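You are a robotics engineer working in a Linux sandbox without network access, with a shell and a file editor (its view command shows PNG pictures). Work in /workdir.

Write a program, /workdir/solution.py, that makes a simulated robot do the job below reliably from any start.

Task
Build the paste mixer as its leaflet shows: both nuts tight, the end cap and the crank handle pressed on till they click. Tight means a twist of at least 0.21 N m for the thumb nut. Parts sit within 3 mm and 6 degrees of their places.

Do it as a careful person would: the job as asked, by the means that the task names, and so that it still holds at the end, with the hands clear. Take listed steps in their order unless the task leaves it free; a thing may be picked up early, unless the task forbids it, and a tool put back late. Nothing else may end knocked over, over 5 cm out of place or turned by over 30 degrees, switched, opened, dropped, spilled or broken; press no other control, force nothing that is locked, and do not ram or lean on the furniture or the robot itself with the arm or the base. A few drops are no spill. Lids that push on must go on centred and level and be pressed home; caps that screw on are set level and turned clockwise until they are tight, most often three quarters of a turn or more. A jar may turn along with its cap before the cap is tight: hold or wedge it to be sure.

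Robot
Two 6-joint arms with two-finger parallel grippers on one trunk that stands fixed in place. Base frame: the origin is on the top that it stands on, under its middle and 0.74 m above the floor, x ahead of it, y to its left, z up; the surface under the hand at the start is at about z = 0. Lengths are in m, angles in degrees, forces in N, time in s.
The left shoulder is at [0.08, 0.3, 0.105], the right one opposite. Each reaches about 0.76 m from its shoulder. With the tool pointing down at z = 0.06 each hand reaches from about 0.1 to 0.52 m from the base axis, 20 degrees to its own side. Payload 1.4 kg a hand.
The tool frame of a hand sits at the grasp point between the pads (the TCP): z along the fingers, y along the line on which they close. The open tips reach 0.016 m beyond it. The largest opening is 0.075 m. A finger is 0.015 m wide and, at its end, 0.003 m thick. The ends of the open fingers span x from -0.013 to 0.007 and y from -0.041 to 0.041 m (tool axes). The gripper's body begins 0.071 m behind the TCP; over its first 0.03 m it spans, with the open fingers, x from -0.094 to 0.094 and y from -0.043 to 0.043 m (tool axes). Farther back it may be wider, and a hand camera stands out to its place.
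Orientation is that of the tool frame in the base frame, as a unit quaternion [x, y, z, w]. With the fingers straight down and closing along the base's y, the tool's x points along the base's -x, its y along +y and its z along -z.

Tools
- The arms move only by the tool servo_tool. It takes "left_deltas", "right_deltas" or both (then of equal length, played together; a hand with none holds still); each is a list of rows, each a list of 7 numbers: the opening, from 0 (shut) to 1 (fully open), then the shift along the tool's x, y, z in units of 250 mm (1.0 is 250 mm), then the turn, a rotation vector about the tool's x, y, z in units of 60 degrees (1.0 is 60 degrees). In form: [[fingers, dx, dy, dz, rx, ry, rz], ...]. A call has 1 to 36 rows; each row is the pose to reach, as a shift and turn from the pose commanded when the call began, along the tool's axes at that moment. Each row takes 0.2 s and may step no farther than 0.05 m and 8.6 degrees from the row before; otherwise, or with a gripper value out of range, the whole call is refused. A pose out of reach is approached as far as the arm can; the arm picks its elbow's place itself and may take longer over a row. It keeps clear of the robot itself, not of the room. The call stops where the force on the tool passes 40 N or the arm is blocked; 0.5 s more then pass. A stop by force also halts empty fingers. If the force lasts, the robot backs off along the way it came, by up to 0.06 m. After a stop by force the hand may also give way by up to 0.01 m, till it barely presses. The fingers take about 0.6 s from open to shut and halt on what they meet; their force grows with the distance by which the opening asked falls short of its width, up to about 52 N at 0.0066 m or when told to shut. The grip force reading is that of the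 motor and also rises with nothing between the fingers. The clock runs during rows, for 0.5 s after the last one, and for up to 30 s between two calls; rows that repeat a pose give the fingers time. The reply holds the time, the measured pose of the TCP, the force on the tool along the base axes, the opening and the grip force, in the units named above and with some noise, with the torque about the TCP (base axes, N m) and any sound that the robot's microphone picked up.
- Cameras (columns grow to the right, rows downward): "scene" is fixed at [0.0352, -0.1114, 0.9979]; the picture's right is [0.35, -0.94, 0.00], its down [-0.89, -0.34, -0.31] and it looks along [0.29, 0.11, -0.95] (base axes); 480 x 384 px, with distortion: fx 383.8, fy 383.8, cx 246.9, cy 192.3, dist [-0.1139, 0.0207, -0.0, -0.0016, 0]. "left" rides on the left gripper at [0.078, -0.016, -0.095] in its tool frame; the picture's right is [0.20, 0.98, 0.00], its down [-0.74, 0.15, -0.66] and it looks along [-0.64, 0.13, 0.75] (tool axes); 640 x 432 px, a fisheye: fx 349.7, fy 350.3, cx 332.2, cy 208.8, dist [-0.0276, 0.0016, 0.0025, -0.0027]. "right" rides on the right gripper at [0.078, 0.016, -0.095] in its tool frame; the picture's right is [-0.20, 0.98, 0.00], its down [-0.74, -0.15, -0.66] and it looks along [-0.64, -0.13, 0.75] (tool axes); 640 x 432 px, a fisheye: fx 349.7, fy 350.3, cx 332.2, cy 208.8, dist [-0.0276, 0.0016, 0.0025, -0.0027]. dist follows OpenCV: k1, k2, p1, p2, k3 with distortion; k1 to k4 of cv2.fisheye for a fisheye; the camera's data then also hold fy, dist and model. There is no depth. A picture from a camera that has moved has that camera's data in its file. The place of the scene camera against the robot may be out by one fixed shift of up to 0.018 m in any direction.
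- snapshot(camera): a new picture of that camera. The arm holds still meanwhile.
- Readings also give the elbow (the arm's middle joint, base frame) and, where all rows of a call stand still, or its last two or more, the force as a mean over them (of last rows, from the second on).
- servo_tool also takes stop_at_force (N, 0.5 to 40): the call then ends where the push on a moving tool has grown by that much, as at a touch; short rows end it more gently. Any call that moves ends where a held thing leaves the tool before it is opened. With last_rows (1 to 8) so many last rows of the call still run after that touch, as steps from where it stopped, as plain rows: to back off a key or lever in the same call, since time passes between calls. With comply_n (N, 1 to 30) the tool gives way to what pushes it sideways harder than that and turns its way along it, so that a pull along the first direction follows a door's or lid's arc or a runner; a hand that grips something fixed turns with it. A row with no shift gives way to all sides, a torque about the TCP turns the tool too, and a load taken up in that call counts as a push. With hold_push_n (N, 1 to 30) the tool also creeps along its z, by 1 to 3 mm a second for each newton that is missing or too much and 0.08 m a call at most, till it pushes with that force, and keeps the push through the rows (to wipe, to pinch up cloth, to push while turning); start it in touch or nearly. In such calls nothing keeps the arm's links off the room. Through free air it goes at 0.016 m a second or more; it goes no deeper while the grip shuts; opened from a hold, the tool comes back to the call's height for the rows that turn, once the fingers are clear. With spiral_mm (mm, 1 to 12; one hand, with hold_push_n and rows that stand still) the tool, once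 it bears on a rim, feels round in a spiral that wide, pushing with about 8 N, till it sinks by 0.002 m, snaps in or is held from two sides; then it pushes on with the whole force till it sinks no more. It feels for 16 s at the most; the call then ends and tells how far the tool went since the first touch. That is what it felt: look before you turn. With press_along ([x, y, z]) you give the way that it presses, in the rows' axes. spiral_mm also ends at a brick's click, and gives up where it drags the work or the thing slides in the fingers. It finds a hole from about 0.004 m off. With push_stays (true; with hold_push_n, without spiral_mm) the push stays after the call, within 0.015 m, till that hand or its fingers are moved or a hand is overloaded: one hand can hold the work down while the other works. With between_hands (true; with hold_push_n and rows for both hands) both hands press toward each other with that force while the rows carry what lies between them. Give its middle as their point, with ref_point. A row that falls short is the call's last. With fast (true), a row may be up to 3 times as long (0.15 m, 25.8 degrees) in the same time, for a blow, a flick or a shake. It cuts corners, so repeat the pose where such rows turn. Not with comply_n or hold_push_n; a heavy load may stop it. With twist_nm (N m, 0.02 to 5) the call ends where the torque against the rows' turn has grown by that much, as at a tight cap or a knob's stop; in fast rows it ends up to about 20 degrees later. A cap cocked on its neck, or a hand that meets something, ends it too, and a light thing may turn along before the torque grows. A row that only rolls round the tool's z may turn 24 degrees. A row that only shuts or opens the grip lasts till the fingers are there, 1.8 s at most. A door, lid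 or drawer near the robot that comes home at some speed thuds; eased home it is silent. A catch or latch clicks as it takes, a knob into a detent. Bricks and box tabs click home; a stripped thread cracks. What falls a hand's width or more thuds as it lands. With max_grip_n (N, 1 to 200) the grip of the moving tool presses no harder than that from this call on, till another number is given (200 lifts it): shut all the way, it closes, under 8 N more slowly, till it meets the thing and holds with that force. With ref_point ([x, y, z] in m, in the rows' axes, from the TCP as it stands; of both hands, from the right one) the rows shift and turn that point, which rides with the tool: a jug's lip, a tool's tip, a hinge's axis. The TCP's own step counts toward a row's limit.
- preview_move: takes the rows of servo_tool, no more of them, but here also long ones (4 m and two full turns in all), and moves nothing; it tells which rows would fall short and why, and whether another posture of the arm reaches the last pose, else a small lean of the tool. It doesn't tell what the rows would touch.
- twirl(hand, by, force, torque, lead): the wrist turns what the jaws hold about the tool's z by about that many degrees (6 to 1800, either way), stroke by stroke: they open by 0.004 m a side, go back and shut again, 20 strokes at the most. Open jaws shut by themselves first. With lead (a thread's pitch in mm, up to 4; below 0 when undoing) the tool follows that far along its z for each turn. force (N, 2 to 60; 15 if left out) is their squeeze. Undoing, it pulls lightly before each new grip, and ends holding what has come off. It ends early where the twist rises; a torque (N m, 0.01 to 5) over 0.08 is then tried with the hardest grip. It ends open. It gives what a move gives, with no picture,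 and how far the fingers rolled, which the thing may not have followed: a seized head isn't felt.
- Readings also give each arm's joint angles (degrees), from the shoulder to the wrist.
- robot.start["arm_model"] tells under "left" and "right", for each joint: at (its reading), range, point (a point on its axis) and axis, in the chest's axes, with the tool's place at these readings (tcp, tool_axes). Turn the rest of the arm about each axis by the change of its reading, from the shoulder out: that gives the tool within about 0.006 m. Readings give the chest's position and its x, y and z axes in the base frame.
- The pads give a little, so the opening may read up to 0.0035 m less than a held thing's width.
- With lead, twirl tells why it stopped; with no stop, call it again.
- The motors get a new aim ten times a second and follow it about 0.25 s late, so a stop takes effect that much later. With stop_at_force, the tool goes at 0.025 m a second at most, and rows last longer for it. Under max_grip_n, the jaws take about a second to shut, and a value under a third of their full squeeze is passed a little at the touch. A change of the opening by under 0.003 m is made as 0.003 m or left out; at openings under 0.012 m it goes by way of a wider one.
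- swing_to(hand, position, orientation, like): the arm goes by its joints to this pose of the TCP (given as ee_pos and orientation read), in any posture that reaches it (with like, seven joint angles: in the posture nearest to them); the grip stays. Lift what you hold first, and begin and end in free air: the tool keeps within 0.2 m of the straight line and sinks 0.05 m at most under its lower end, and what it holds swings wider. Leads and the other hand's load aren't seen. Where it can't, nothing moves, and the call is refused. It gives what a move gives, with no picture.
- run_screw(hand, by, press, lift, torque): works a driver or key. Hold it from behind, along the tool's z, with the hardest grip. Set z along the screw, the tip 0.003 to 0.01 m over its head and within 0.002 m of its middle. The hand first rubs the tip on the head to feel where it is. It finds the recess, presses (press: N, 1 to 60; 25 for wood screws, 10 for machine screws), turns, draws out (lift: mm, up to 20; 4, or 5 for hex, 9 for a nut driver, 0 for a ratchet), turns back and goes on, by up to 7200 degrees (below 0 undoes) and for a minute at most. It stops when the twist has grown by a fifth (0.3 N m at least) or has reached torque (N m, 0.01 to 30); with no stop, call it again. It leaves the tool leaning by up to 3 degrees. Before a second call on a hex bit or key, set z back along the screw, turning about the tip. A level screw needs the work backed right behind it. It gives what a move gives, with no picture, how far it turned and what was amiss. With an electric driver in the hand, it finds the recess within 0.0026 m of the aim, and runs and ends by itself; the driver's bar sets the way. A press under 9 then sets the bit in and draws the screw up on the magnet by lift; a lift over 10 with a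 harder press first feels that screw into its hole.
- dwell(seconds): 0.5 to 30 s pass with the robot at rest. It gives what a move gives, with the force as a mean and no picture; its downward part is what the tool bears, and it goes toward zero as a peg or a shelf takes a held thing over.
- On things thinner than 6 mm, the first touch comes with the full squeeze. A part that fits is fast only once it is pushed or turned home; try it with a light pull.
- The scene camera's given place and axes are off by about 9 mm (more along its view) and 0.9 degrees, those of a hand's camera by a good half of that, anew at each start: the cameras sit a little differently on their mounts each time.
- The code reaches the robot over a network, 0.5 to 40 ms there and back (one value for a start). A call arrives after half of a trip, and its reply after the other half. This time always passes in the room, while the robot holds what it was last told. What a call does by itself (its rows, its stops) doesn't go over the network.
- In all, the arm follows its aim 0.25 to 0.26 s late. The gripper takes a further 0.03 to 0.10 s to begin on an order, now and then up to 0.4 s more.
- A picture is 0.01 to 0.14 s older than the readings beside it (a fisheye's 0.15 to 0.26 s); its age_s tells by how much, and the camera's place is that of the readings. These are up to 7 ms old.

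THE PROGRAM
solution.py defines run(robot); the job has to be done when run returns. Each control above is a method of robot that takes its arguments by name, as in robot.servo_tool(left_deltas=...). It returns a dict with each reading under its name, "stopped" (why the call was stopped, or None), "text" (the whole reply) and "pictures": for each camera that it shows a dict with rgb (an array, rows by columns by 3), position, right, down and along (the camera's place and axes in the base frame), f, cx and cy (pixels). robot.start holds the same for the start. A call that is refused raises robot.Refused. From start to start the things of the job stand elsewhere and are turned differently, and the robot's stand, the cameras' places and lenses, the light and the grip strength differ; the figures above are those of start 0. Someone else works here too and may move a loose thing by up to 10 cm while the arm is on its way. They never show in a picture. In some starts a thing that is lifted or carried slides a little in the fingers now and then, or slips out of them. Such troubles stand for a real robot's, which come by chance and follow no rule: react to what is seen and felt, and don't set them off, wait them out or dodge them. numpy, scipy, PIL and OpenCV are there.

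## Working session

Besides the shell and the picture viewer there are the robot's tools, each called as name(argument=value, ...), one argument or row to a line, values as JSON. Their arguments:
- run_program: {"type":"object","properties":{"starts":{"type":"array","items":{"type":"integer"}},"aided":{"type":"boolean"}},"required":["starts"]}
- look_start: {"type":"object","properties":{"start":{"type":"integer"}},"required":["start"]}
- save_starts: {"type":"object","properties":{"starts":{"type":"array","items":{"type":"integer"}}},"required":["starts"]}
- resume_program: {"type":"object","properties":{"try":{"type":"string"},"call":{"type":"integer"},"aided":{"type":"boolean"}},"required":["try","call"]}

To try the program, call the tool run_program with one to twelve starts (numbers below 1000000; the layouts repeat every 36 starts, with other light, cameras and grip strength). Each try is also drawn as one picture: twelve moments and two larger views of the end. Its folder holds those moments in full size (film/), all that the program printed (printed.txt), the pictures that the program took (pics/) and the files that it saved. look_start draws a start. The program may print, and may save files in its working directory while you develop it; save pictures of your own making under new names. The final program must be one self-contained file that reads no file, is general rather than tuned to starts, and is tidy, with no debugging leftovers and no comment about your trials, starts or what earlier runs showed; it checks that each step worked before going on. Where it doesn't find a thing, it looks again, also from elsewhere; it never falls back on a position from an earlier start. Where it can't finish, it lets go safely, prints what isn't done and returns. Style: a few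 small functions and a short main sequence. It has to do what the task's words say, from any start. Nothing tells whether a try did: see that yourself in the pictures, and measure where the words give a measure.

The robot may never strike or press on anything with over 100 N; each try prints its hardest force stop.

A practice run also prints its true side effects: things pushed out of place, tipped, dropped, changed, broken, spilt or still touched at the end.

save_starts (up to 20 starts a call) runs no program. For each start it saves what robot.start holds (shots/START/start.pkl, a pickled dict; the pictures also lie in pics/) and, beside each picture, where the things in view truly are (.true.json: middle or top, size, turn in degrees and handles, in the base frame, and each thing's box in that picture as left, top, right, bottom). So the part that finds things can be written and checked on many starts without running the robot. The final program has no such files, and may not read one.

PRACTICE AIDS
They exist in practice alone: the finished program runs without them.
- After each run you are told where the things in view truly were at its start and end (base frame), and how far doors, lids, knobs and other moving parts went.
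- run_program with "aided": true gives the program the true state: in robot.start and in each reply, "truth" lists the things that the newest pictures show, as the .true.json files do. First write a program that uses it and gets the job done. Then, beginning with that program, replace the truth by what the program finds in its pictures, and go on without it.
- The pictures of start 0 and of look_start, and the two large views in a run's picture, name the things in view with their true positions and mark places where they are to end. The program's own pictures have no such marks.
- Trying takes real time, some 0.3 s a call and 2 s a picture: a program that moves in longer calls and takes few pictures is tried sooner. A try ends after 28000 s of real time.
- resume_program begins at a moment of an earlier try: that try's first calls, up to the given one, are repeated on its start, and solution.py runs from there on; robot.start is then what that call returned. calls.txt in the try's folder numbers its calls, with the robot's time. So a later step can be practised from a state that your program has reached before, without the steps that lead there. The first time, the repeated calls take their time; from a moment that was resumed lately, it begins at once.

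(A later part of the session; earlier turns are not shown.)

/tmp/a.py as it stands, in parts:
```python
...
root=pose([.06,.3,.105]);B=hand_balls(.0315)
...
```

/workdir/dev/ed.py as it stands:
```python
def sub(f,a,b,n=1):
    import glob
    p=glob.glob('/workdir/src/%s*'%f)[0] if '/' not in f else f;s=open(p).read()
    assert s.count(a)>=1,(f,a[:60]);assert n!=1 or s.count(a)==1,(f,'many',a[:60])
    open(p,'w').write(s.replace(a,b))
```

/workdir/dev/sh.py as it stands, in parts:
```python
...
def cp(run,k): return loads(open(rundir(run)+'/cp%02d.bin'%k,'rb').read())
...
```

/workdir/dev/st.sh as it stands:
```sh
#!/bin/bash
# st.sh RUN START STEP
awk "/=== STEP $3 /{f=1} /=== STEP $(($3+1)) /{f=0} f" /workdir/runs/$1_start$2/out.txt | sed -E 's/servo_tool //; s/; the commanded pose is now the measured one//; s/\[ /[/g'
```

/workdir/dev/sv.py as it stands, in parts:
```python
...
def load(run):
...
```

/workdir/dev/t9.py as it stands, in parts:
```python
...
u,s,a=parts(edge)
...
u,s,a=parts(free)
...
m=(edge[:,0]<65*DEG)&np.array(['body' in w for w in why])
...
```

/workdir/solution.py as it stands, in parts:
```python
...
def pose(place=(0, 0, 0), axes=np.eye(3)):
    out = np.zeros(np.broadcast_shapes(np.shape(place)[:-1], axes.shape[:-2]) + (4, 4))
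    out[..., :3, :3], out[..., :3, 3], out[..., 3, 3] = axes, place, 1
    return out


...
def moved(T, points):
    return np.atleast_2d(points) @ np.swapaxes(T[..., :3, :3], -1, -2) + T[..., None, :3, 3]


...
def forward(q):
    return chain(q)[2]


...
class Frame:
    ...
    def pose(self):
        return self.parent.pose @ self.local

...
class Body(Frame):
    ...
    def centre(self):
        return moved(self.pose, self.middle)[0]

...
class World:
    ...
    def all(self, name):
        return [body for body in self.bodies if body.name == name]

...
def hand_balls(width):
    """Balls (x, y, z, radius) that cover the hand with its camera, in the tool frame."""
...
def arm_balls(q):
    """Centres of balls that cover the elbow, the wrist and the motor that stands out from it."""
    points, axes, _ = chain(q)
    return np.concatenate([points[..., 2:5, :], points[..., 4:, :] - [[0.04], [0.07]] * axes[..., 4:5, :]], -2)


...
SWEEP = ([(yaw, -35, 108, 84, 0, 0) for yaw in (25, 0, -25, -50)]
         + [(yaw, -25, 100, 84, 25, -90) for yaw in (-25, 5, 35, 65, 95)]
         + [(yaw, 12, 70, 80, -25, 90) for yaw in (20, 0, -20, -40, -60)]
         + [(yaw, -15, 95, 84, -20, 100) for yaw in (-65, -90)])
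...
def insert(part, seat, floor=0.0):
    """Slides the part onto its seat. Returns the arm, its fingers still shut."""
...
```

View /workdir/runs/047_start35/film.png

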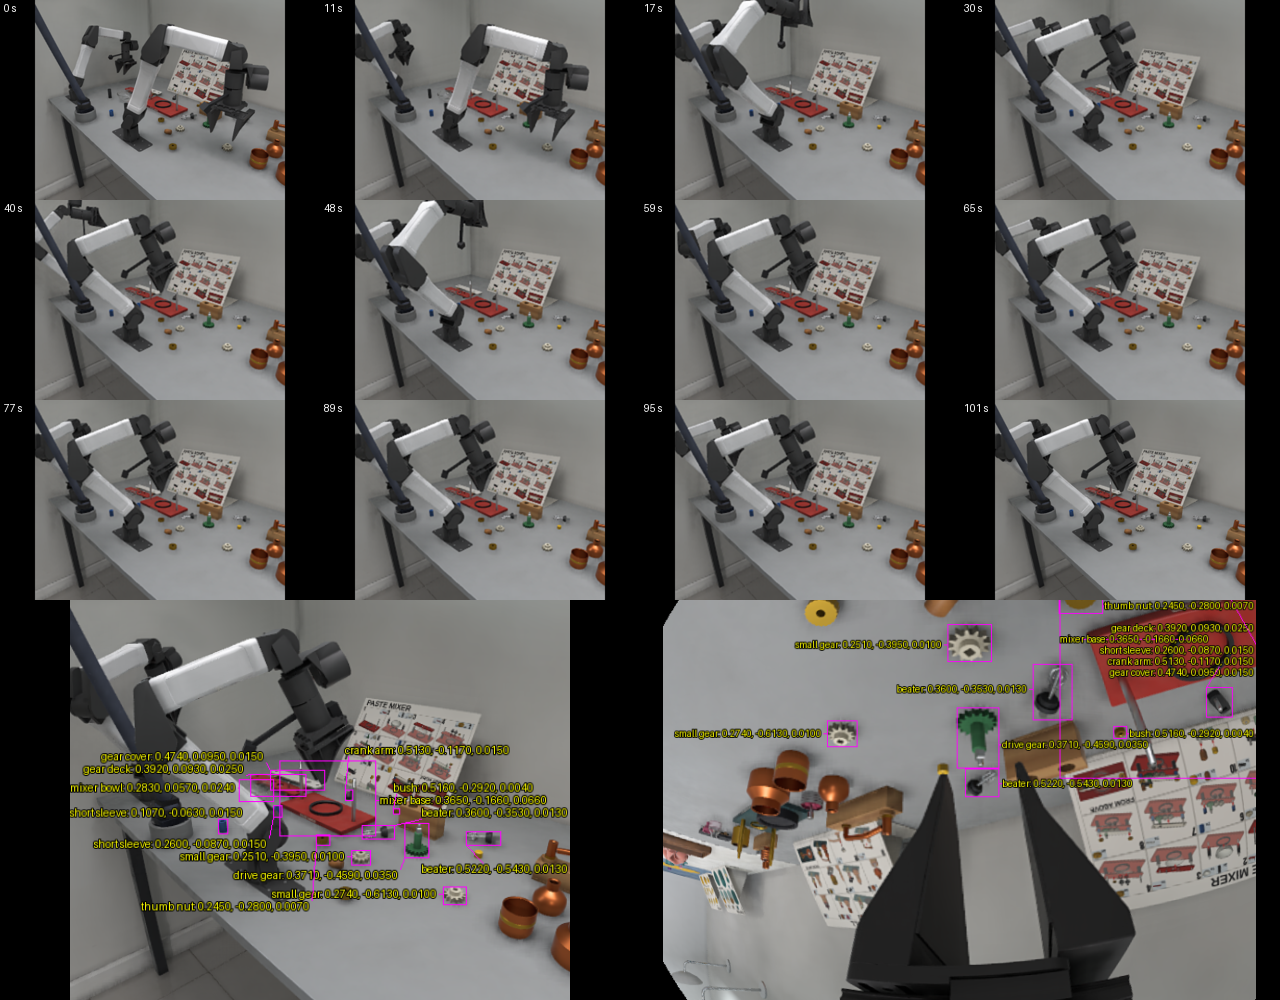

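View /workdir/runs/047_start24/film.png

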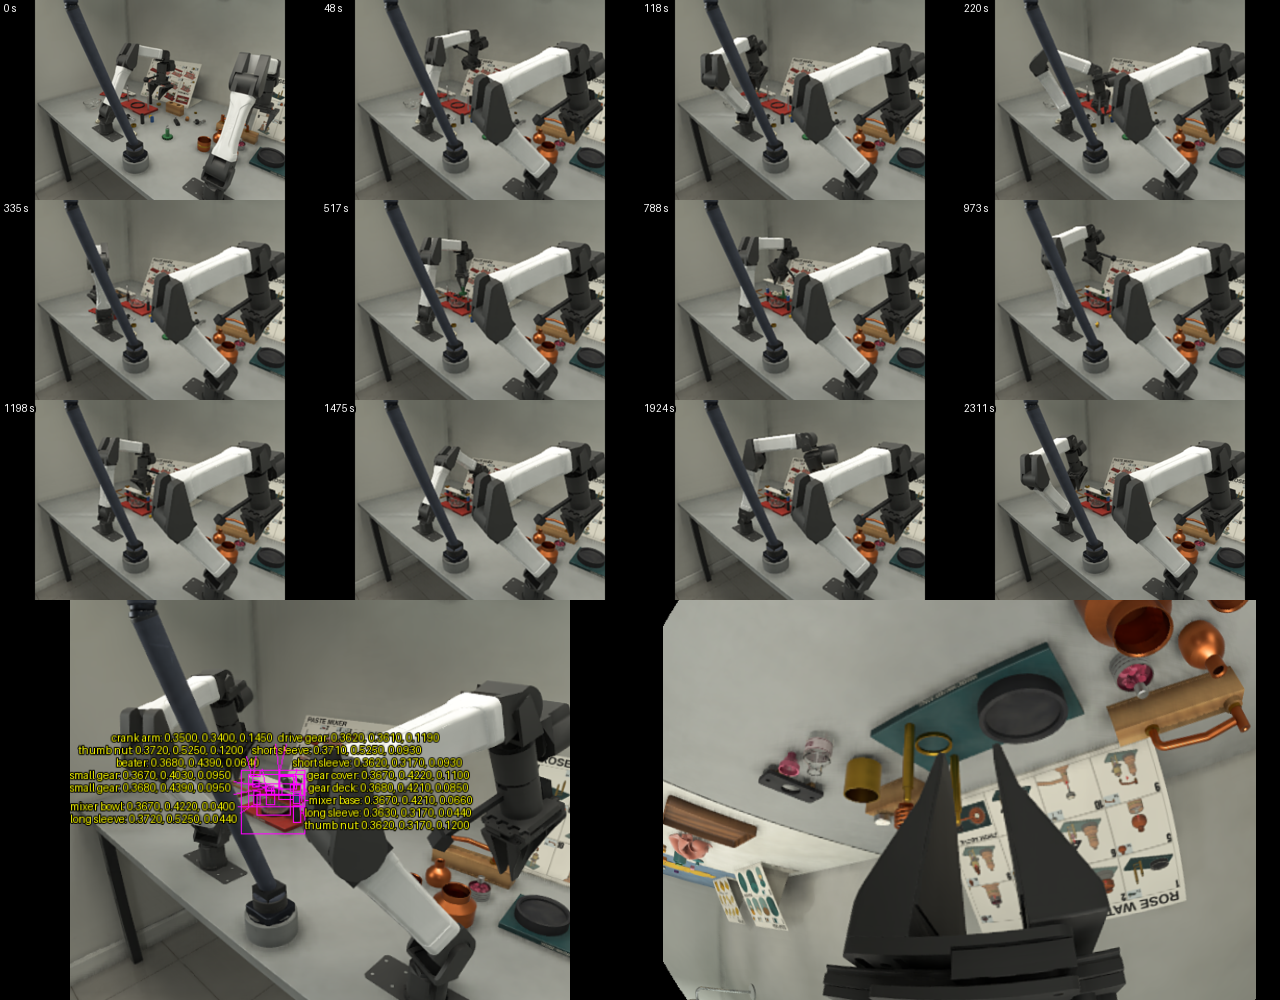

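```bash
cd /workdir; cat runs/047_start35/calls.txt | head -60 | tr '\n' ';'; ls runs/047_start35/pics | head -40 | tr '\n' ' '; ls runs/047_start24/pics | wc -l; cat runs/047_start24/printed.txt; df -h . | tail -1
```

```text
1 3.0 s servo_tool;2 3.7 s servo_tool;3 4.7 s dwell;4 4.7 s snapshot;5 5.7 s servo_tool;6 6.7 s dwell;7 6.7 s snapshot;8 7.7 s servo_tool;9 8.7 s dwell;10 8.7 s snapshot;11 11.3 s servo_tool;12 15.2 s servo_tool;13 16.0 s servo_tool;14 17.0 s dwell;15 17.0 s snapshot;16 18.0 s servo_tool;17 19.0 s dwell;18 19.0 s snapshot;19 20.0 s servo_tool;20 21.0 s dwell;21 21.0 s snapshot;22 23.6 s servo_tool;23 24.8 s servo_tool;24 25.9 s dwell;25 25.9 s snapshot;26 27.3 s servo_tool;27 28.4 s dwell;28 28.4 s snapshot;29 29.7 s servo_tool;30 30.8 s dwell;31 30.8 s snapshot;32 32.0 s servo_tool;33 35.3 s servo_tool;34 36.4 s servo_tool;35 37.4 s dwell;36 37.4 s snapshot;37 38.4 s servo_tool;38 39.4 s dwell;39 39.4 s snapshot;40 40.4 s servo_tool;41 41.4 s dwell;42 41.4 s snapshot;43 44.0 s servo_tool;44 44.8 s swing_to;45 47.9 s servo_tool;46 49.0 s servo_tool;47 50.0 s dwell;48 50.0 s snapshot;49 51.0 s servo_tool;50 52.0 s dwell;51 52.1 s snapshot;52 53.0 s servo_tool;53 54.0 s dwell;54 54.1 s snapshot;55 56.7 s servo_tool;56 58.0 s servo_tool;57 59.0 s dwell;58 59.0 s snapshot;59 60.2 s servo_tool;60 61.2 s dwell;000_left.json 000_left.png 000_right.json 000_right.png 000_scene.json 000_scene.png 004_left.json 004_left.png 008_left.json 008_left.png 011_left.json 011_left.png 018_right.json 018_right.png 021_right.json 021_right.png 024_right.json 024_right.png 029_left.json 029_left.png 032_left.json 032_left.png 036_left.json 036_left.png 042_left.json 042_left.png 045_left.json 045_left.png 049_left.json 049_left.png 056_right.json 056_right.png 059_right.json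 059_right.png 063_right.json 063_right.png 068_left.json 068_left.png 071_left.json 071_left.png 950
Setback: the small gear cannot reach its place in this grip
Setback: the cover is not in the fingers
Setback: the nut is not in the fingers
Setback: the cap has not clicked
Setback: the cap is not quite home
Setback: the cap has not stayed in its place
Setback: the cap is not in the fingers
Setback: the cap is not in the fingers
Setback: the cap is nowhere to be seen
Setback: the cap is nowhere to be seen
Setback: the cap is nowhere to be seen
Setback: the cap is nowhere to be seen
Setback: the cap is nowhere to be seen
Not done: the cap and all that follows it.
/dev/vda        252G   12G   70G  15% /
```

```bash
cd /workdir && cat > dev/mont.py <<'E'
import sys,cv2,numpy as np,glob
run,cols,w=sys.argv[1],int(sys.argv[2]),int(sys.argv[3]);ims=[]
for n in sys.argv[4:]:
    f=glob.glob('/workdir/runs/%s/pics/%s*.png'%(run,n))[0];im=cv2.imread(f);im=cv2.resize(im,(w,int(w*432/640)),interpolation=cv2.INTER_AREA)
    cv2.putText(im,n,(4,14),0,.5,(0,255,255),1);ims.append(im)
while len(ims)%cols:ims.append(0*ims[0])
cv2.imwrite('/workdir/view/m.png',np.vstack([np.hstack(ims[i:i+cols]) for i in range(0,len(ims),cols)]))
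E
python3 dev/mont.py 047_start35 3 480 000_left 000_scene 004 029 032 036; cat dev/a3.py; grep -n "wall" src/*.py
```

```text
import sys;sys.path.insert(0,'/workdir/dev')
from sv import *
for s in sys.argv[1:]: print('##',s);analyse('/workdir/runs/'+s)
src/30_shapes.py:58:        wall = unit(np.cross(around[:-1], upward))
src/30_shapes.py:59:        faces = np.vstack([0 * wall[:1] - UP, wall, 0 * wall[:1] + UP])
src/30_shapes.py:61:        ribs = np.stack([skin[:-1], upward, wall, np.roll(wall, 1, 1)], 2)
src/30_shapes.py:96:    """A glass rim shows as a dark band where its wall is seen edge-on, and not at all elsewhere."""
src/40_belief.py:113:    pose, clicks, area, bare, wall = np.eye(4), 0, True, True, None
src/70_look.py:25:    """Finds how the camera sits on the hand, from the fingers against the wall."""
src/70_look.py:59:def side_wall(views, nearest):
src/70_look.py:60:    """How far to the left the dark line runs where table and wall meet."""
src/70_look.py:80:    """Calibrates both arms on the mixer's base, then finds the walls and the parts."""
src/70_look.py:89:    left = side_wall(views, leaflet.centre[1] + 0.5)
src/70_look.py:90:    world.wall.local[1, 3], world.area = left - 0.01, (MAP_Y < left - 0.03) & (MAP_Y > left - 1.13)
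src/90_main.py:89:    """The robot and the parts, all still to be found. The side wall counts as near till it has been seen."""
src/90_main.py:94:    world.wall = add_obstacle(world, WALL, pose([0.3, 0.5, 0]) @ spin(np.pi / 2))
```

View /workdir/view/m.png

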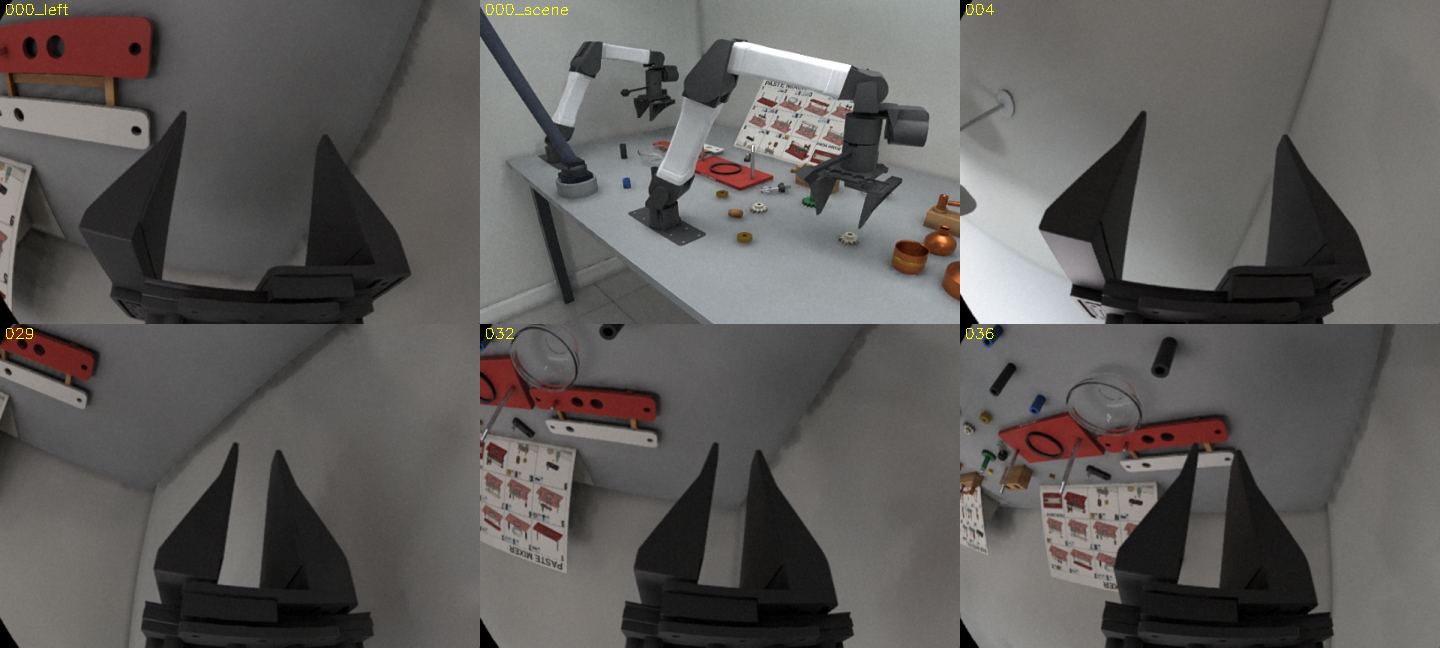

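```bash
cd /workdir && cat dev/sv.py | head -60; python3 - <<'E'
import json,numpy as np,sys
sys.path.insert(0,'.')
from solution import *
for n,pts in (('000_left',[(437,0),(400,75),(362,152)]),('029',[(430,0),(300,50),(160,160)]),('036',[(425,5),(400,90),(370,175)])):
    j=json.load(open('runs/047_start35/pics/%s.json'%n));j=j.get('camera',j)
    for u,v in pts:
        x=np.array([(u*4/3-j['cx'])/j['f'],(v*4/3-j['cy'])/j['f']]);r=norm(x);a=r*(1+.025*r*r)
        d=np.array(j['along'])*np.cos(a)+np.sin(a)*(x[0]*np.array(j['right'])+x[1]*np.array(j['down']))/r
        p=np.array(j['position']);print(n,np.round(p-d*p[2]/d[2],3))
def ymax(q):
    q=np.radians(q);b=hand_balls(.075);root=pose([.06,.3,.105])
    h=(moved(root@forward(q),b[:,:3])[:,1]+b[:,3]).max();a=moved(root,arm_balls(q))[:,1]+np.r_[.06,[.042]*4]
    return round(h,3),np.round(a,3)
for q in SWEEP+[(25,-40,112,84,0,0),(10,-40,112,84,0,0),(0,-40,112,84,0,0),(0,5,70,75,0,0),(-10,-40,90,50,0,0)]:print(q,ymax(q))
E
grep -h "wall" runs/04[35]_*/out.txt | head
```

```text
"""offline surveys: sv.py starts... ; compares with the run's own result"""
import sys,json,re;sys.path.insert(0,'/workdir/dev')
from sh import *
import sh
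def rdir(s): return sorted(d for d in glob.glob('/workdir/runs/*_start%s'%s) if os.path.exists(d+'/cp00.bin') and os.path.exists(d+'/shots.pkl'))[-1] if '_' not in s else '/workdir/runs/'+s
def load(run):
    class R: start=pickle.load(open('/workdir/shots/0/start.pkl','rb'))
    w=new_world(R);A={a.side:a for a in w.arms}
    def view(side,reading,width,pic):
        a=A[side];a.reading,a.width=reading,width;a.assume(reading,width);return View(a,pic)
    end=int(re.search(r'\[(\d+)\] (=== STEP 0|END)',open(run+'/out.txt').read())[1]);L=[]
    mid=int(re.search(r'\[(\d+)\] base',open(run+'/out.txt').read())[1])
    for k,(c,side,meta,blob,f) in enumerate(shots(run).values()):
        if c<=end:
            a=next(a for a in loads(blob).arms if a.side==side);L.append(('finger' if k<6 else 'survey' if c<=mid else 'more',side,a.reading,a.width,dict(meta,rgb=cv2.imread(f)[:,:,::-1])))
    for l in L:
        if l[0]=='finger':
            v=view(*l[1:]);[match(v,f) for f in v.arm.fingers]
    return w,[view(*l[1:]) for l in L if l[0]=='survey'],[view(*l[1:]) for l in L if l[0]=='more']
def analyse(run):
    w,V,M=load(run);calls=[V,[],M]
    sh.sweep=lambda arm,stray,earlier=():calls.pop(0)
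    sh.sight_fingers=lambda arm:None
    survey(w,0);return w,V+M
if __name__=='__main__':
    for s in sys.argv[1:]:
        run=rdir(s);log=[];sh.note=lambda *a:log.append(a);t=time.time();w,V=analyse(run);ref=cp(run,0);diff=[]
        for b in w.bodies:
            if b.name in SHAPES:
                r=min(ref.all(b.name),key=lambda r:norm(r.centre-b.centre))
                if not b.known or norm(r.centre-b.centre)>.004 or lies(b.pose)!=lies(r.pose):diff.append((b.name,b.known,np.int32(b.centre/MM),lies(b.pose),'was',np.int32(r.centre/MM),lies(r.pose)))
        print(s,'%.0fs'%(time.time()-t),[(a[1],a[2]) for a in log[:-4] if a[0]=='locate' and a[2]<.8],[a[2] for a in log[-4:]],diff,flush=True);sh._S.clear()
000_left [0.279 0.444 0.   ]
000_left [ 0.365  0.436 -0.   ]
000_left [0.461 0.436 0.   ]Traceback (most recent call last):
  File "<stdin>", line 5, in <module>
FileNotFoundError: [Errno 2] No such file or directory: 'runs/047_start35/pics/029.json'
```

```bash
cd /workdir && python3 - <<'E'
import json,numpy as np,sys
sys.path.insert(0,'.')
from solution import *
def ymax(q):
    q=np.radians(q);b=hand_balls(.075);root=pose([.06,.3,.105])
    h=(moved(root@forward(q),b[:,:3])[:,1]+b[:,3]).max();a=moved(root,arm_balls(q))[:,1]+np.r_[.06,[.042]*4]
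    return round(h,3),np.round(a,3)
for q in SWEEP+[(25,-40,112,84,0,0),(10,-40,112,84,0,0),(0,-40,112,84,0,0),(0,5,70,75,0,0),(-10,-40,90,50,0,0)]:print(q,*ymax(q))
E
python3 - <<'E'
import sys,glob,os;sys.path.insert(0,'/workdir/dev')
from sh import *
seen={}
for d in sorted(glob.glob('/workdir/runs/04*_start*')+glob.glob('/workdir/runs/03[6-9]*_start*')):
    s=int(d.split('start')[1])%36
    if os.path.exists(d+'/cp00.bin'): seen[s]=d
for s,d in sorted(seen.items()):
    w=cp(d,0);l=w.all('leaflet')[0];print(s,'wall %.3f'%(w.all('obstacle')[3].local[1,3]+.01),'leaflet',np.round(l.centre[:2],3).tolist(),'base',np.round(w.all('base')[0].centre[:2],3).tolist())
E
```

```text
(25, -35, 108, 84, 0, 0) 0.434 [0.304 0.378 0.39  0.406 0.418]
(0, -35, 108, 84, 0, 0) 0.362 [0.36  0.342 0.342 0.342 0.342]
(-25, -35, 108, 84, 0, 0) 0.326 [0.416 0.306 0.294 0.278 0.266]
(-50, -35, 108, 84, 0, 0) 0.317 [0.461 0.277 0.254 0.226 0.205]
(-25, -25, 100, 84, 25, -90) 0.257 [0.399 0.287 0.276 0.26  0.248]
(5, -25, 100, 84, 25, -90) 0.344 [0.352 0.353 0.356 0.359 0.361]
(35, -25, 100, 84, 25, -90) 0.452 [0.307 0.416 0.432 0.453 0.469]
(65, -25, 100, 84, 25, -90) 0.526 [0.277 0.459 0.483 0.517 0.543]
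(95, -25, 100, 84, 25, -90) 0.555 [0.269 0.471 0.497 0.535 0.563]
(20, 12, 70, 80, -25, 90) 0.576 [0.386 0.448 0.456 0.469 0.478]
(0, 12, 70, 80, -25, 90) 0.467 [0.36  0.342 0.342 0.342 0.342]
(-20, 12, 70, 80, -25, 90) 0.348 [0.334 0.236 0.228 0.215 0.206]
(-40, 12, 70, 80, -25, 90) 0.227 [0.312 0.143 0.129 0.104 0.086]
(-60, 12, 70, 80, -25, 90) 0.117 [ 0.295  0.074  0.054  0.022 -0.003]
(-65, -15, 95, 84, -20, 100) 0.187 [0.404 0.177 0.158 0.123 0.097]
(-90, -15, 95, 84, -20, 100) 0.135 [0.408 0.159 0.139 0.101 0.072]
(25, -40, 112, 84, 0, 0) 0.427 [0.297 0.369 0.382 0.398 0.409]
(10, -40, 112, 84, 0, 0) 0.388 [0.334 0.353 0.358 0.365 0.37 ]
(0, -40, 112, 84, 0, 0) 0.362 [0.36  0.342 0.342 0.342 0.342]
(0, 5, 70, 75, 0, 0) 0.362 [0.36  0.342 0.342 0.342 0.342]
(-10, -40, 90, 50, 0, 0) 0.332 [0.386 0.342 0.329 0.328 0.327]Traceback (most recent call last):
  File "<stdin>", line 2, in <module>
  File "/workdir/dev/sh.py", line 4, in <module>
    from mont import mont
  File "/workdir/dev/mont.py", line 2, in <module>
    run,cols,w=sys.argv[1],int(sys.argv[2]),int(sys.argv[3]);ims=[]
               ~~~~~~~~^^^
IndexError: list index out of range
```

```bash
cd /workdir && mv dev/mont.py dev/pp.py; cat dev/sh.py; grep -n "mont(" dev/*.py | head -20; cat dev/mv.py; find . -name "mont*" | head
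```

```text
"""sh.py RUN cols size  call[:name[:name..]] ...   (name '-' = whole picture; suffix ! = no fit)"""
import sys,pickle,glob,time,os;sys.path.insert(0,'/workdir/dev')
os.environ['OMP_NUM_THREADS']='1'
from mont import mont
for f in sorted(glob.glob('/workdir/src/*.py'))+['/workdir/dev/hooks.py']:exec(compile(open(f).read(),f,'exec'))
np.set_printoptions(precision=2,suppress=True,linewidth=200,legacy='1.25')
note=print
def rundir(r): return r if r!='.' and os.path.isdir(r) else sorted(glob.glob('/workdir/runs/%s*'%r))[-1] if r!='.' else sorted(glob.glob('/workdir/runs/*'))[-1]
_S={}
def shots(run):
    run=rundir(run)
    if run not in _S:
        s=pickle.load(open(run+'/shots.pkl','rb'))
        fs=sorted((f for f in glob.glob(run+'/pics/*.png') if 'scene' not in f),key=lambda f:int(os.path.basename(f).split('_')[0]))[-len(s):]
        _S[run]={x[0]:(*x,f) for x,f in zip(s,fs)}
    return _S[run]
def state(run,call,world=None):
    c,side,meta,blob,f=shots(run)[call];assert side in f,(side,f)
    w=loads(blob);arm=next(a for a in w.arms if a.side==side)
    if world is not None:
        b=next(a for a in world.arms if a.side==side);b.reading,b.width=arm.reading,arm.width;b.assume(b.reading,b.width);w,arm=world,b
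    return w,View(arm,dict(meta,rgb=cv2.imread(f)[:,:,::-1]))
def draw(view,body,size=300,fit=True,extra=None):
    o=Outline(view,body)
    if o.length<25:return np.zeros((size,size,3),np.uint8)
    sh=o.fit((body.doubt(view.arm.camera)+(0 if extra is None else np.diag(extra**2)))*(1 if fit else 1e-6))
    px,_=o.placed(o.twist);c=(px.min(0)+px.max(0))/2;h=int(np.ptp(px,axis=0).max()*.6)+12;s=size/2/h
    im=cv2.getRectSubPix(np.uint8(255*np.clip(o.view.rgb/200,0,1)**.7),(2*h,2*h),tuple(map(float,c)))[:,:,::-1];im=cv2.resize(im,(size,size),interpolation=cv2.INTER_CUBIC)
    for u,g in zip(px,o.good):cv2.circle(im,tuple((((u-c)*s+size/2-.5)*16).astype(int)),14,(0,255,0) if g else (255,0,255),-1,cv2.LINE_AA,4)
    im=np.ascontiguousarray(im[::-1,::-1]);cv2.putText(im,'%s %.2f'%(body.name,sh),(3,14),0,.5,(0,255,255),1);return im
def nearest(w,v,name):
    return min((b for b in w.bodies if b.name.startswith(name.replace('_',' '))),key=lambda b:norm(b.centre-v.arm.hand.pose[:3,3])+(not b.known))
def whole(v,size):
    im=np.uint8(255*np.clip(v.rgb/200,0,1)**.7)[::-1,::-1,::-1];return np.ascontiguousarray(cv2.resize(im,(size*640//432,size),interpolation=cv2.INTER_AREA if size<432 else cv2.INTER_CUBIC))
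def cp(run,k): return loads(open(rundir(run)+'/cp%02d.bin'%k,'rb').read())
def survey_views(run,w):
    import re
    end=int(re.search(r'\[(\d+)\] === STEP 0',open(rundir(run)+'/out.txt').read())[1])
    return [state(run,c,w)[1] for c in list(shots(run))[6:] if c<=end]
def plan_image(views,h=0):
    p=top_view(views,h);rgb=np.exp((p+tone(GREY))@inv(OPPONENT).T)-12
    return np.ascontiguousarray(np.uint8(255*np.clip(rgb/200,0,1)**.7)[:,:,::-1])
def topx(p): return np.int32((np.atleast_2d(p)[:,1::-1]-[MAP_Y[0],MAP_X[0]])/CELL)
if __name__=='__main__':
    ims=[];size=int(sys.argv[3])
    for a in sys.argv[4:]:
        c,*names=a.split(':');w,v=state(sys.argv[1],int(c))
        for n in names or ['-']:
            im=whole(v,size) if n=='-' else draw(v,nearest(w,v,n.strip('!')),size,n[-1]!='!')
            cv2.putText(im,c,(3,size-6),0,.5,(0,255,255),1);ims.append(im)
    mont(ims,int(sys.argv[2]),'/workdir/view/m.png')
def overlay(w,v,names=None):
    im=whole(v,432)
    for b in w.bodies:
        if b.known and (b.fitted or b is v.arm.load if names is None else b.name in names):
            o=Outline(v,b)
            if o.length:
                for u in o.placed(np.zeros(6))[0]:cv2.circle(im,(int(639.5-u[0]),int(431.5-u[1])),0 if b.name!='base' else 1,(0,255,0),-1)
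    return im
dev/a1.py:11:mont(ims,7,'/workdir/view/m.png')
dev/balls.py:13:mont(ims,2,'view/m.png')
dev/bw.py:25:    mont(rows,2,'view/m.png')
dev/crop.py:9:mont(ims,int(sys.argv[1]),'view/m.png')
dev/crop2.py:16:mont(ims,4,'view/m.png')
dev/ff.py:14:mont(ims,6,'/workdir/view/m.png')
dev/fing.py:58:mont(ims,2,'view/m.png')
dev/fing2.py:58:mont(ims,2,'view/m.png')
dev/fitdims.py:60:mont(ims,5,'view/m.png')
dev/fitdims2.py:64:mont(ims,5,'view/m.png')
dev/hole.py:16:mont(ims,12,'/workdir/view/m.png')
dev/light.py:16:mont(ims,10,'/workdir/view/m.png')
dev/mv.py:13:mont(ims,int(sys.argv[2]),'/workdir/view/m.png')
dev/sh.py:51:    mont(ims,int(sys.argv[2]),'/workdir/view/m.png')
dev/t1.py:14:    print(time.time()-t0);mont(ims,5,'view/m.png')
dev/t2.py:6:mont(ims[::2]+ims[1::2],3,'view/m.png')
dev/t4.py:8:mont(ims,3,'view/m.png')
dev/t8.py:24:    mont(ims,1,'view/m.png')
"""mv.py RUN cols size  start:call[:name[!]] ...  (nearest shot at or before the call)"""
import sys;sys.path.insert(0,'/workdir/dev')
from sh import *
ims=[];size=int(sys.argv[3])
for a in sys.argv[4:]:
    s,c,*names=a.split(':');r='/workdir/runs/%s_start%s'%(sys.argv[1],s);c=max(k for k in shots(r) if k<=int(c));w,v=state(r,c)
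    for n in names or ['-']:
        if n=='-': im=whole(v,size)
        elif n=='o': im=cv2.resize(overlay(w,v),(size*640//432,size),interpolation=cv2.INTER_AREA)
        elif n=='c': im=np.ascontiguousarray(cv2.resize(whole(v,432)[132:,160:460],(size,size),interpolation=cv2.INTER_CUBIC))
        else: im=draw(v,nearest(w,v,n.strip('!')),size,n[-1]!='!')
        cv2.putText(im,'%s:%d'%(s,c),(3,size-6),0,.5,(0,255,255),1);ims.append(im)
mont(ims,int(sys.argv[2]),'/workdir/view/m.png')
```

```bash
cd /workdir && cat > dev/mont.py <<'E'
import cv2,numpy as np
def mont(ims,cols,path):
    rows=[]
    for i in range(0,len(ims),cols):
        r=ims[i:i+cols];h=max(m.shape[0] for m in r)
        rows.append(np.hstack([np.pad(m,((0,h-m.shape[0]),(0,0),(0,0))) for m in r]))
    w=max(r.shape[1] for r in rows)
    cv2.imwrite(path,np.vstack([np.pad(r,((0,0),(0,w-r.shape[1]),(0,0))) for r in rows]))
E
python3 - <<'E'
import sys; sys.path.insert(0,'dev')
from ed import sub
sub('50','''        return self.lengths @ (found''','''        self.twist, self.good = twist, found & (np.abs(out) < 1.0)  #DEV
        return self.lengths @ (found''')
E
python3 - <<'E'
import sys,glob,os;sys.path.insert(0,'/workdir/dev')
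from sh import *
seen={}
for d in sorted(glob.glob('/workdir/runs/04*_start*')+glob.glob('/workdir/runs/03[4-9]*_start*')):
    s=int(d.split('start')[1])%36
    if os.path.exists(d+'/cp00.bin'): seen[s]=d
for s,d in sorted(seen.items()):
    w=cp(d,0);l=w.all('leaflet')[0];print(s,'wall %.3f'%(w.all('obstacle')[3].local[1,3]+.01),'leaflet',np.round(l.centre[:2],3).tolist(),'base',np.round(w.all('base')[0].centre[:2],3).tolist())
E
python3 - <<'E'
import json,glob,numpy as np,os
fs=sorted(glob.glob('/workdir/runs/047_start24/pics/*.json'),key=lambda f:int(os.path.basename(f).split('_')[0]))
print(json.load(open(fs[10])).keys())
print(' '.join('%s:%.2f,%.2f,%.2f'%(os.path.basename(f)[:-5].replace('_left','').replace('_right','R'),*json.load(open(f))['position']) for f in fs if 1230<int(os.path.basename(f).split('_')[0])<1620))
E
```

```text
0 wall 0.730 leaflet [0.666, 0.105] base [0.34, 0.132]
1 wall 0.577 leaflet [0.632, 0.029] base [0.4, -0.037]
2 wall 0.725 leaflet [0.611, 0.116] base [0.311, 0.128]
3 wall 0.580 leaflet [0.672, -0.026] base [0.367, -0.02]
4 wall 0.532 leaflet [0.644, -0.041] base [0.339, -0.104]
5 wall 0.525 leaflet [0.666, -0.002] base [0.359, -0.075]
6 wall 0.727 leaflet [0.65, 0.106] base [0.352, 0.128]
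7 wall -0.290 leaflet [0.652, -0.046] base [0.342, -0.012]
8 wall 0.635 leaflet [0.647, 0.036] base [0.361, 0.033]
9 wall 0.735 leaflet [0.639, 0.18] base [0.352, 0.137]
10 wall 0.532 leaflet [0.657, -0.036] base [0.351, -0.191]
11 wall 0.625 leaflet [0.641, 0.062] base [0.311, 0.034]
12 wall -0.290 leaflet [0.647, 0.077] base [0.366, 0.08]
13 wall 0.825 leaflet [0.65, 0.19] base [0.355, 0.229]
14 wall 0.727 leaflet [0.662, 0.084] base [0.301, 0.1]
15 wall 0.730 leaflet [0.661, 0.145] base [0.361, 0.132]
16 wall 0.627 leaflet [0.642, 0.018] base [0.348, 0.031]
17 wall -0.290 leaflet [0.669, 0.142] base [0.362, 0.131]
18 wall 0.930 leaflet [0.649, 0.34] base [0.352, 0.332]
19 wall 0.632 leaflet [0.674, 0.124] base [0.344, -0.013]
20 wall 0.732 leaflet [0.654, 0.145] base [0.319, 0.124]
21 wall 0.677 leaflet [0.647, 0.149] base [0.318, 0.062]
22 wall 0.535 leaflet [0.65, -0.045] base [0.319, -0.071]
23 wall 0.622 leaflet [0.668, -0.02] base [0.33, -0.003]
dict_keys(['position', 'right', 'down', 'along', 'f', 'cx', 'cy', 'fy', 'dist', 'model', 'age_s'])
1242:0.34,0.40,0.28 1255:0.34,0.40,0.31 1278:0.27,0.33,0.27 1301:0.33,0.27,0.28 1304:0.28,0.22,0.33 1307:0.19,0.30,0.30 1311:0.34,0.40,0.39 1315:0.29,0.25,0.26 1318:0.29,0.25,0.24 1323:0.29,0.25,0.22 1327:0.29,0.25,0.26 1331:0.32,0.26,0.25 1336:0.32,0.26,0.25 1344:0.32,0.26,0.27 1347:0.24,0.22,0.30 1350:0.19,0.34,0.31 1353:0.35,0.26,0.38 1356:0.25,0.23,0.22 1359:0.23,0.36,0.24 1362:0.43,0.34,0.17 1365:0.46,0.24,0.15 1368:0.57,0.26,0.19 1372:0.54,0.25,0.16 1375:0.54,0.25,0.14 1380:0.54,0.25,0.13 1384:0.54,0.25,0.17 1387:0.47,0.24,0.26 1390:0.49,0.37,0.28 1393:0.38,0.37,0.21 1396:0.45,0.35,0.17 1399:0.47,0.25,0.16 1402:0.56,0.26,0.19 1406:0.54,0.26,0.16 1409:0.54,0.26,0.14 1413:0.54,0.26,0.14 1417:0.54,0.26,0.18 1420:0.50,0.23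,0.26 1423:0.56,0.39,0.28 1426:0.42,0.33,0.24 1429:0.41,0.27,0.25 1432:0.36,0.15,0.22 1435:0.58,0.27,0.28 1438:0.36,0.37,0.40 1441:0.39,0.25,0.34 1444:0.25,0.31,0.33 1448:0.09,0.30,0.27 1451:0.09,0.28,0.27 1454:0.08,0.27,0.27 1457:0.07,0.26,0.27 1460:0.14,0.09,0.39 1463:0.26,0.19,0.39 1466:0.29,0.29,0.39 1469:0.26,0.40,0.39 1472:0.19,0.48,0.39 1475:0.30,0.56,0.37 1478:0.38,0.44,0.37 1481:0.41,0.35,0.37 1484:0.40,0.22,0.37 1487:0.36,0.12,0.37 1490:0.28,0.17,0.37 1493:0.22,0.09,0.37 1497R:0.09,-0.30,0.27 1500R:0.09,-0.28,0.27 1503R:0.08,-0.27,0.27 1506R:0.07,-0.27,0.27 1509R:0.16,-0.10,0.39 1512R:0.25,-0.18,0.39 1515R:0.29,-0.31,0.39 1518R:0.26,-0.41,0.39 1521R:0.19,-0.48,0.39 1525R:0.31,-0.55,0.37 1528R:0.38,-0.45,0.37 1531R:0.41,-0.36,0.37 1534R:0.41,-0.23,0.37 1537R:0.37,-0.13,0.37 1540R:0.28,-0.17,0.37 1544:0.34,0.72,0.21 1547:0.46,0.63,0.22 1550:0.48,0.21,0.28 1553:0.41,0.10,0.24 1556:0.40,0.31,0.22 1559:0.21,0.36,0.32 1562:0.32,0.34,0.38 1566:0.22,0.50,0.34 1569:0.09,0.29,0.27 1572:0.09,0.28,0.27 1575:0.08,0.27,0.27 1578:0.07,0.27,0.27 1582:0.16,0.10,0.39 1585:0.24,0.17,0.39 1588:0.29,0.28,0.39 1591:0.25,0.43,0.39 1594:0.17,0.50,0.39 1597:0.31,0.54,0.37 1600:0.39,0.40,0.37 1603:0.41,0.30,0.37 1606:0.40,0.25,0.37 1609:0.36,0.12,0.37 1612:0.29,0.18,0.37 1615:0.23,0.10,0.37 1619R:0.09,-0.30,0.27
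```

```bash
cd /workdir && cat > dev/pq.py <<'E'
"""pq.py RUN cols size x,y,z halfwidth_m  pic numbers: crops round a place"""
import sys,cv2,numpy as np,glob,json
sys.path.insert(0,'/workdir/dev');from mont import mont
run,cols,w=sys.argv[1],int(sys.argv[2]),int(sys.argv[3]);P=np.array(eval(sys.argv[4]));hw=float(sys.argv[5]);ims=[]
for n in sys.argv[6:]:
    f=glob.glob('/workdir/runs/%s/pics/%s_*.png'%(run,n))[0];im=cv2.imread(f);j=json.load(open(f[:-3]+'json'))
    d=np.array([j['right'],j['down'],j['along']])@(P-j['position']);o=np.hypot(*d[:2]);a=np.arctan2(o,d[2]);u=d[:2]/o*a*j['f']+[j['cx'],j['cy']]
    h=int(hw/np.linalg.norm(d)*j['f']);im=cv2.getRectSubPix(np.uint8(255*np.clip(im/200,0,1)**.7),(2*h,2*h),tuple(map(float,u)))
    im=np.ascontiguousarray(cv2.resize(im,(w,w),interpolation=cv2.INTER_CUBIC)[::-1,::-1]);cv2.putText(im,n,(4,14),0,.5,(0,255,255),1);ims.append(im)
mont(ims,cols,'/workdir/view/m.png')
E
ls runs/047_start24/pics | grep -E "^1(1[89]|2[0-3])[0-9]_.*png" | tr '\n' ' '; python3 dev/pq.py 047_start24 5 280 .364,.361,.145 .06 $(ls runs/047_start24/pics | grep -E "^12[23][0-9]_.*png" | cut -d_ -f1 | tail -2) 1242 1255 1278 1301 1304 1307 1311 1318 1327 1336 1344 1347 1353
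```

```text
1191_left.png 1194_left.png 1197_left.png 1200_left.png 1204_left.png 1207_left.png 1212_left.png 1216_left.png 1220_left.png 1224_left.png 
```

View /workdir/view/m.png

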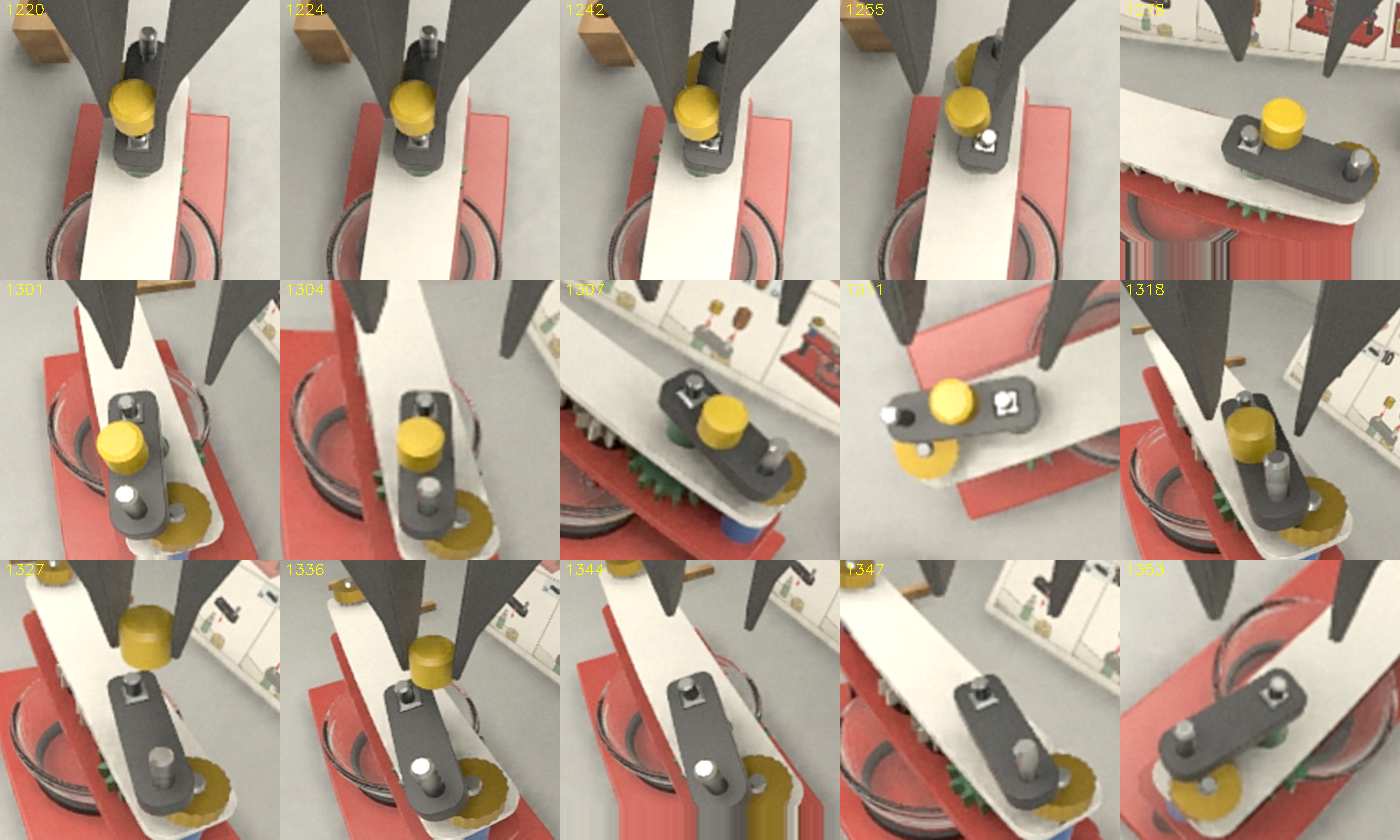

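```bash
cd /workdir && for d in runs/045_* runs/043_*; do echo -n "$(basename $d): "; awk '/=== STEP 16/{f=1} /=== STEP 17/{f=0} f' $d/out.txt | awk '/parent/{p=p" "$3} /rub/{r++} /FITTED/{if(!x){x=$0}} END{print "parent",p,"rubs",r+0,substr(x,18,90)}'; done; dev/st.sh 045 $(ls runs | grep ^045 | head -1 | sed 's/.*start//') 16 | cut -c1-170
```

```text
045_start129: parent  0.60 0.88 rubs 0  0.99 [-0.5 1.1 2.4 1. -0.5 -0. ] | -
045_start130: parent  0.80 0.77 rubs 0  0.99 [-0.1 0.1 2.8 0. -0.7 -0. ] | -
045_start131: parent  0.89 0.89 rubs 0  0.99 [ 0.6 -1.3 2. -0.8 -0.4 0.1] | -
045_start144: parent  0.52 0.53 rubs 0  0.86 [ 1.5 0.8 2.8 0.3 -0.5 -0.1] | -
045_start145: parent  0.71 0.71 rubs 0 0.97 [-1.1 0.3 3.3 -0.1 -0.9 0.3] | -
045_start147: parent  0.85 0.87 rubs 0 0.99 [ 0.5 1.1 3.1 0. -0.3 -0. ] | -
045_start153: parent  0.82 0.80 rubs 0 0.98 [ 0.9 1.8 2.2 0.4 -0.6 0.2] | -
045_start158: parent  0.80 0.82 rubs 0 0.98 [ 1.6 1.1 2.1 -0.1 -0.7 0.2] | -
045_start160: parent  0.84 0.80 rubs 0  0.99 [ 1. -0.8 2.3 -0.7 -0.4 -0.2] | -
045_start180: parent  0.72 0.66 rubs 0  0.99 [-1. 1.4 3.2 0.3 -1.1 0.1] | -
045_start222: parent  0.13 0.24 rubs 0 0.70 [ 2.5 0.5 2.5 -0.9 -0.8 0.1] | -
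045_start237: parent  0.86 0.86 rubs 0  0.96 [-0.1 1. 2.3 1.2 0.5 0.2] | -
043_start128: parent  0.80 0.76 rubs 0  0.97 [ 0.8 1.2 2.7 -0.7 0.5 -0. ] | -
043_start184: parent  0.70 0.68 rubs 0 0.98 [ 0.7 1.3 3. -0. -0.8 0. ] | -
043_start193: parent  0.81 0.74 rubs 0  0.99 [ 0.7 -0.1 2.9 -0.2 1.2 -0. ] | -
043_start195: parent  0.75 0.77 rubs 0  0.99 [ 0.1 -1. 2.5 -0.4 -0.1 0.2] | -
043_start198: parent  0.41 0.60 rubs 5 0.92 [ 1.1 2.9 2.1 0.5 -1.2 0.1] | -
043_start199: parent  0.57 0.52 rubs 3  0.94 [-1.1 2. 2.3 -0.4 -0.3 0. ] | -
043_start221: parent  0.55 0.57 rubs 0  0.62 [ 1.2 0.1 2.5 1.1 -0.1 0.1] | -
043_start224: parent  0.88 0.89 rubs 0 0.99 [ 1.7 1.4 1.7 0.1 -0.8 -0. ] | -
043_start226: parent  0.66 0.74 rubs 0 0.97 [-1.3 -2.3 2.4 0.2 1.4 -0. ] | -
043_start227: parent  0.78 0.77 rubs 0  0.95 [ 1. -1. 2.8 -0.7 0.1 -0.2] | -
043_start234: parent  0.54 0.59 rubs 1 0.99 [ 1.2 4.6 3.2 0.6 -1.4 0.3] | -
043_start254: parent  0.83 0.89 rubs 0  0.99 [ 0.1 0.3 2.2 -1. 0.2 0. ] | -
[1187] === STEP 16 cap t 1340 real 2317 cpu 76
[1187] plan cap right cost 1.7 2 tilt 17 aside 0
[1192] seen 1.00
[1195] seen 1.00
[1202] gripped cap width 16.8 off [-1.3 -1.2 -1.7] | -
[1205] held 0.99 [-0.8 -0.3 -0.6 0.2 0. -0.1] w 16.8 mixer 0.89 | -
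[1209] held 0.99 [0.2 0.1 -0.1 -0. -0.4 -0. ] w 16.8 mixer 0.65 | -
[1209] parent 0.60 [60. 0.3 13.7 0.4 2.6 0.5] | err [1. -0.2 0.7] tilt 3/1 dyaw -1
[1214] held 0.99 [0.2 0.1 -0.1 0.1 -0.4 -0.1] w 16.8 mixer 0.68 | -
[1214] jolt drive gear 0.48 -> 0.89
[1214] parent 0.88 [60.9 0.2 13.7 -0.1 1.3 2. ] | err [1.2 0. 0.7] tilt 1/1 dyaw 0
[1217] lined up [0.1 0.5 13.9]
[1220] sunk [0. 1.8 1.5] twist 0 [1.9, 2.4, 6.1] | -
[1224] FITTED cap 0.99 [-0.5 1.1 2.4 1. -0.5 -0. ] | -
[1224] press the cap left cost 1.1 tilt 20
[1233] press 3 [-1.1 0.8 -0.5] [-4.0, 4.0, -1.7] [(0.148, -85.0, 2)]
[1234] press 6 [-0.5 1.5 -0.7] [1.5, -0.9, 6.0] [(0.148, -85.0, 2)]
[1235] press 9 [-1.1 0.8 -1.2] [-4.0, 2.1, 4.1] [(0.148, -85.0, 2)]
[1236] press 12 [-1.1 1.2 -1.5] [-1.0, 1.8, 6.5] [(0.148, -85.0, 2)]
[1237] press 15 [-1.8 0.5 -2.1] [-2.5, 4.2, 7.2] [(0.148, -85.0, 2)]
[1238] press 18 [-1.6 1.5 -2.5] [-0.1, -0.2, 12.8] [(0.148, -85.0, 2)]
[1239] press 21 [-1.7 1.7 -2.8] [0.7, -1.4, 13.9] [(0.148, -85.0, 2)]
[1240] press 24 [-2.1 1.4 -3.9] [-1.4, 1.8, 16.1] [(0.148, -85.0, 2)]
[1241] press 27 [-1.5 2.7 -5.4] [0.8, -0.7, 20.7] [(0.148, -85.0, 2)]
[1242] press 30 [-2.5 2.7 -6.1] [1.2, 0.9, 21.6] [(0.148, -85.0, 2)]
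[1243] !! None [('heard', 'snap')]
[1243] press 33 [-3.3 2.9 -9.5] [0.3, -0.6, 25.0] [(0.148, -85.0, 2)]
[1248] FITTED cap 0.62 [-1. 1.5 1.2 1.1 -0.5 0.1] | -
```

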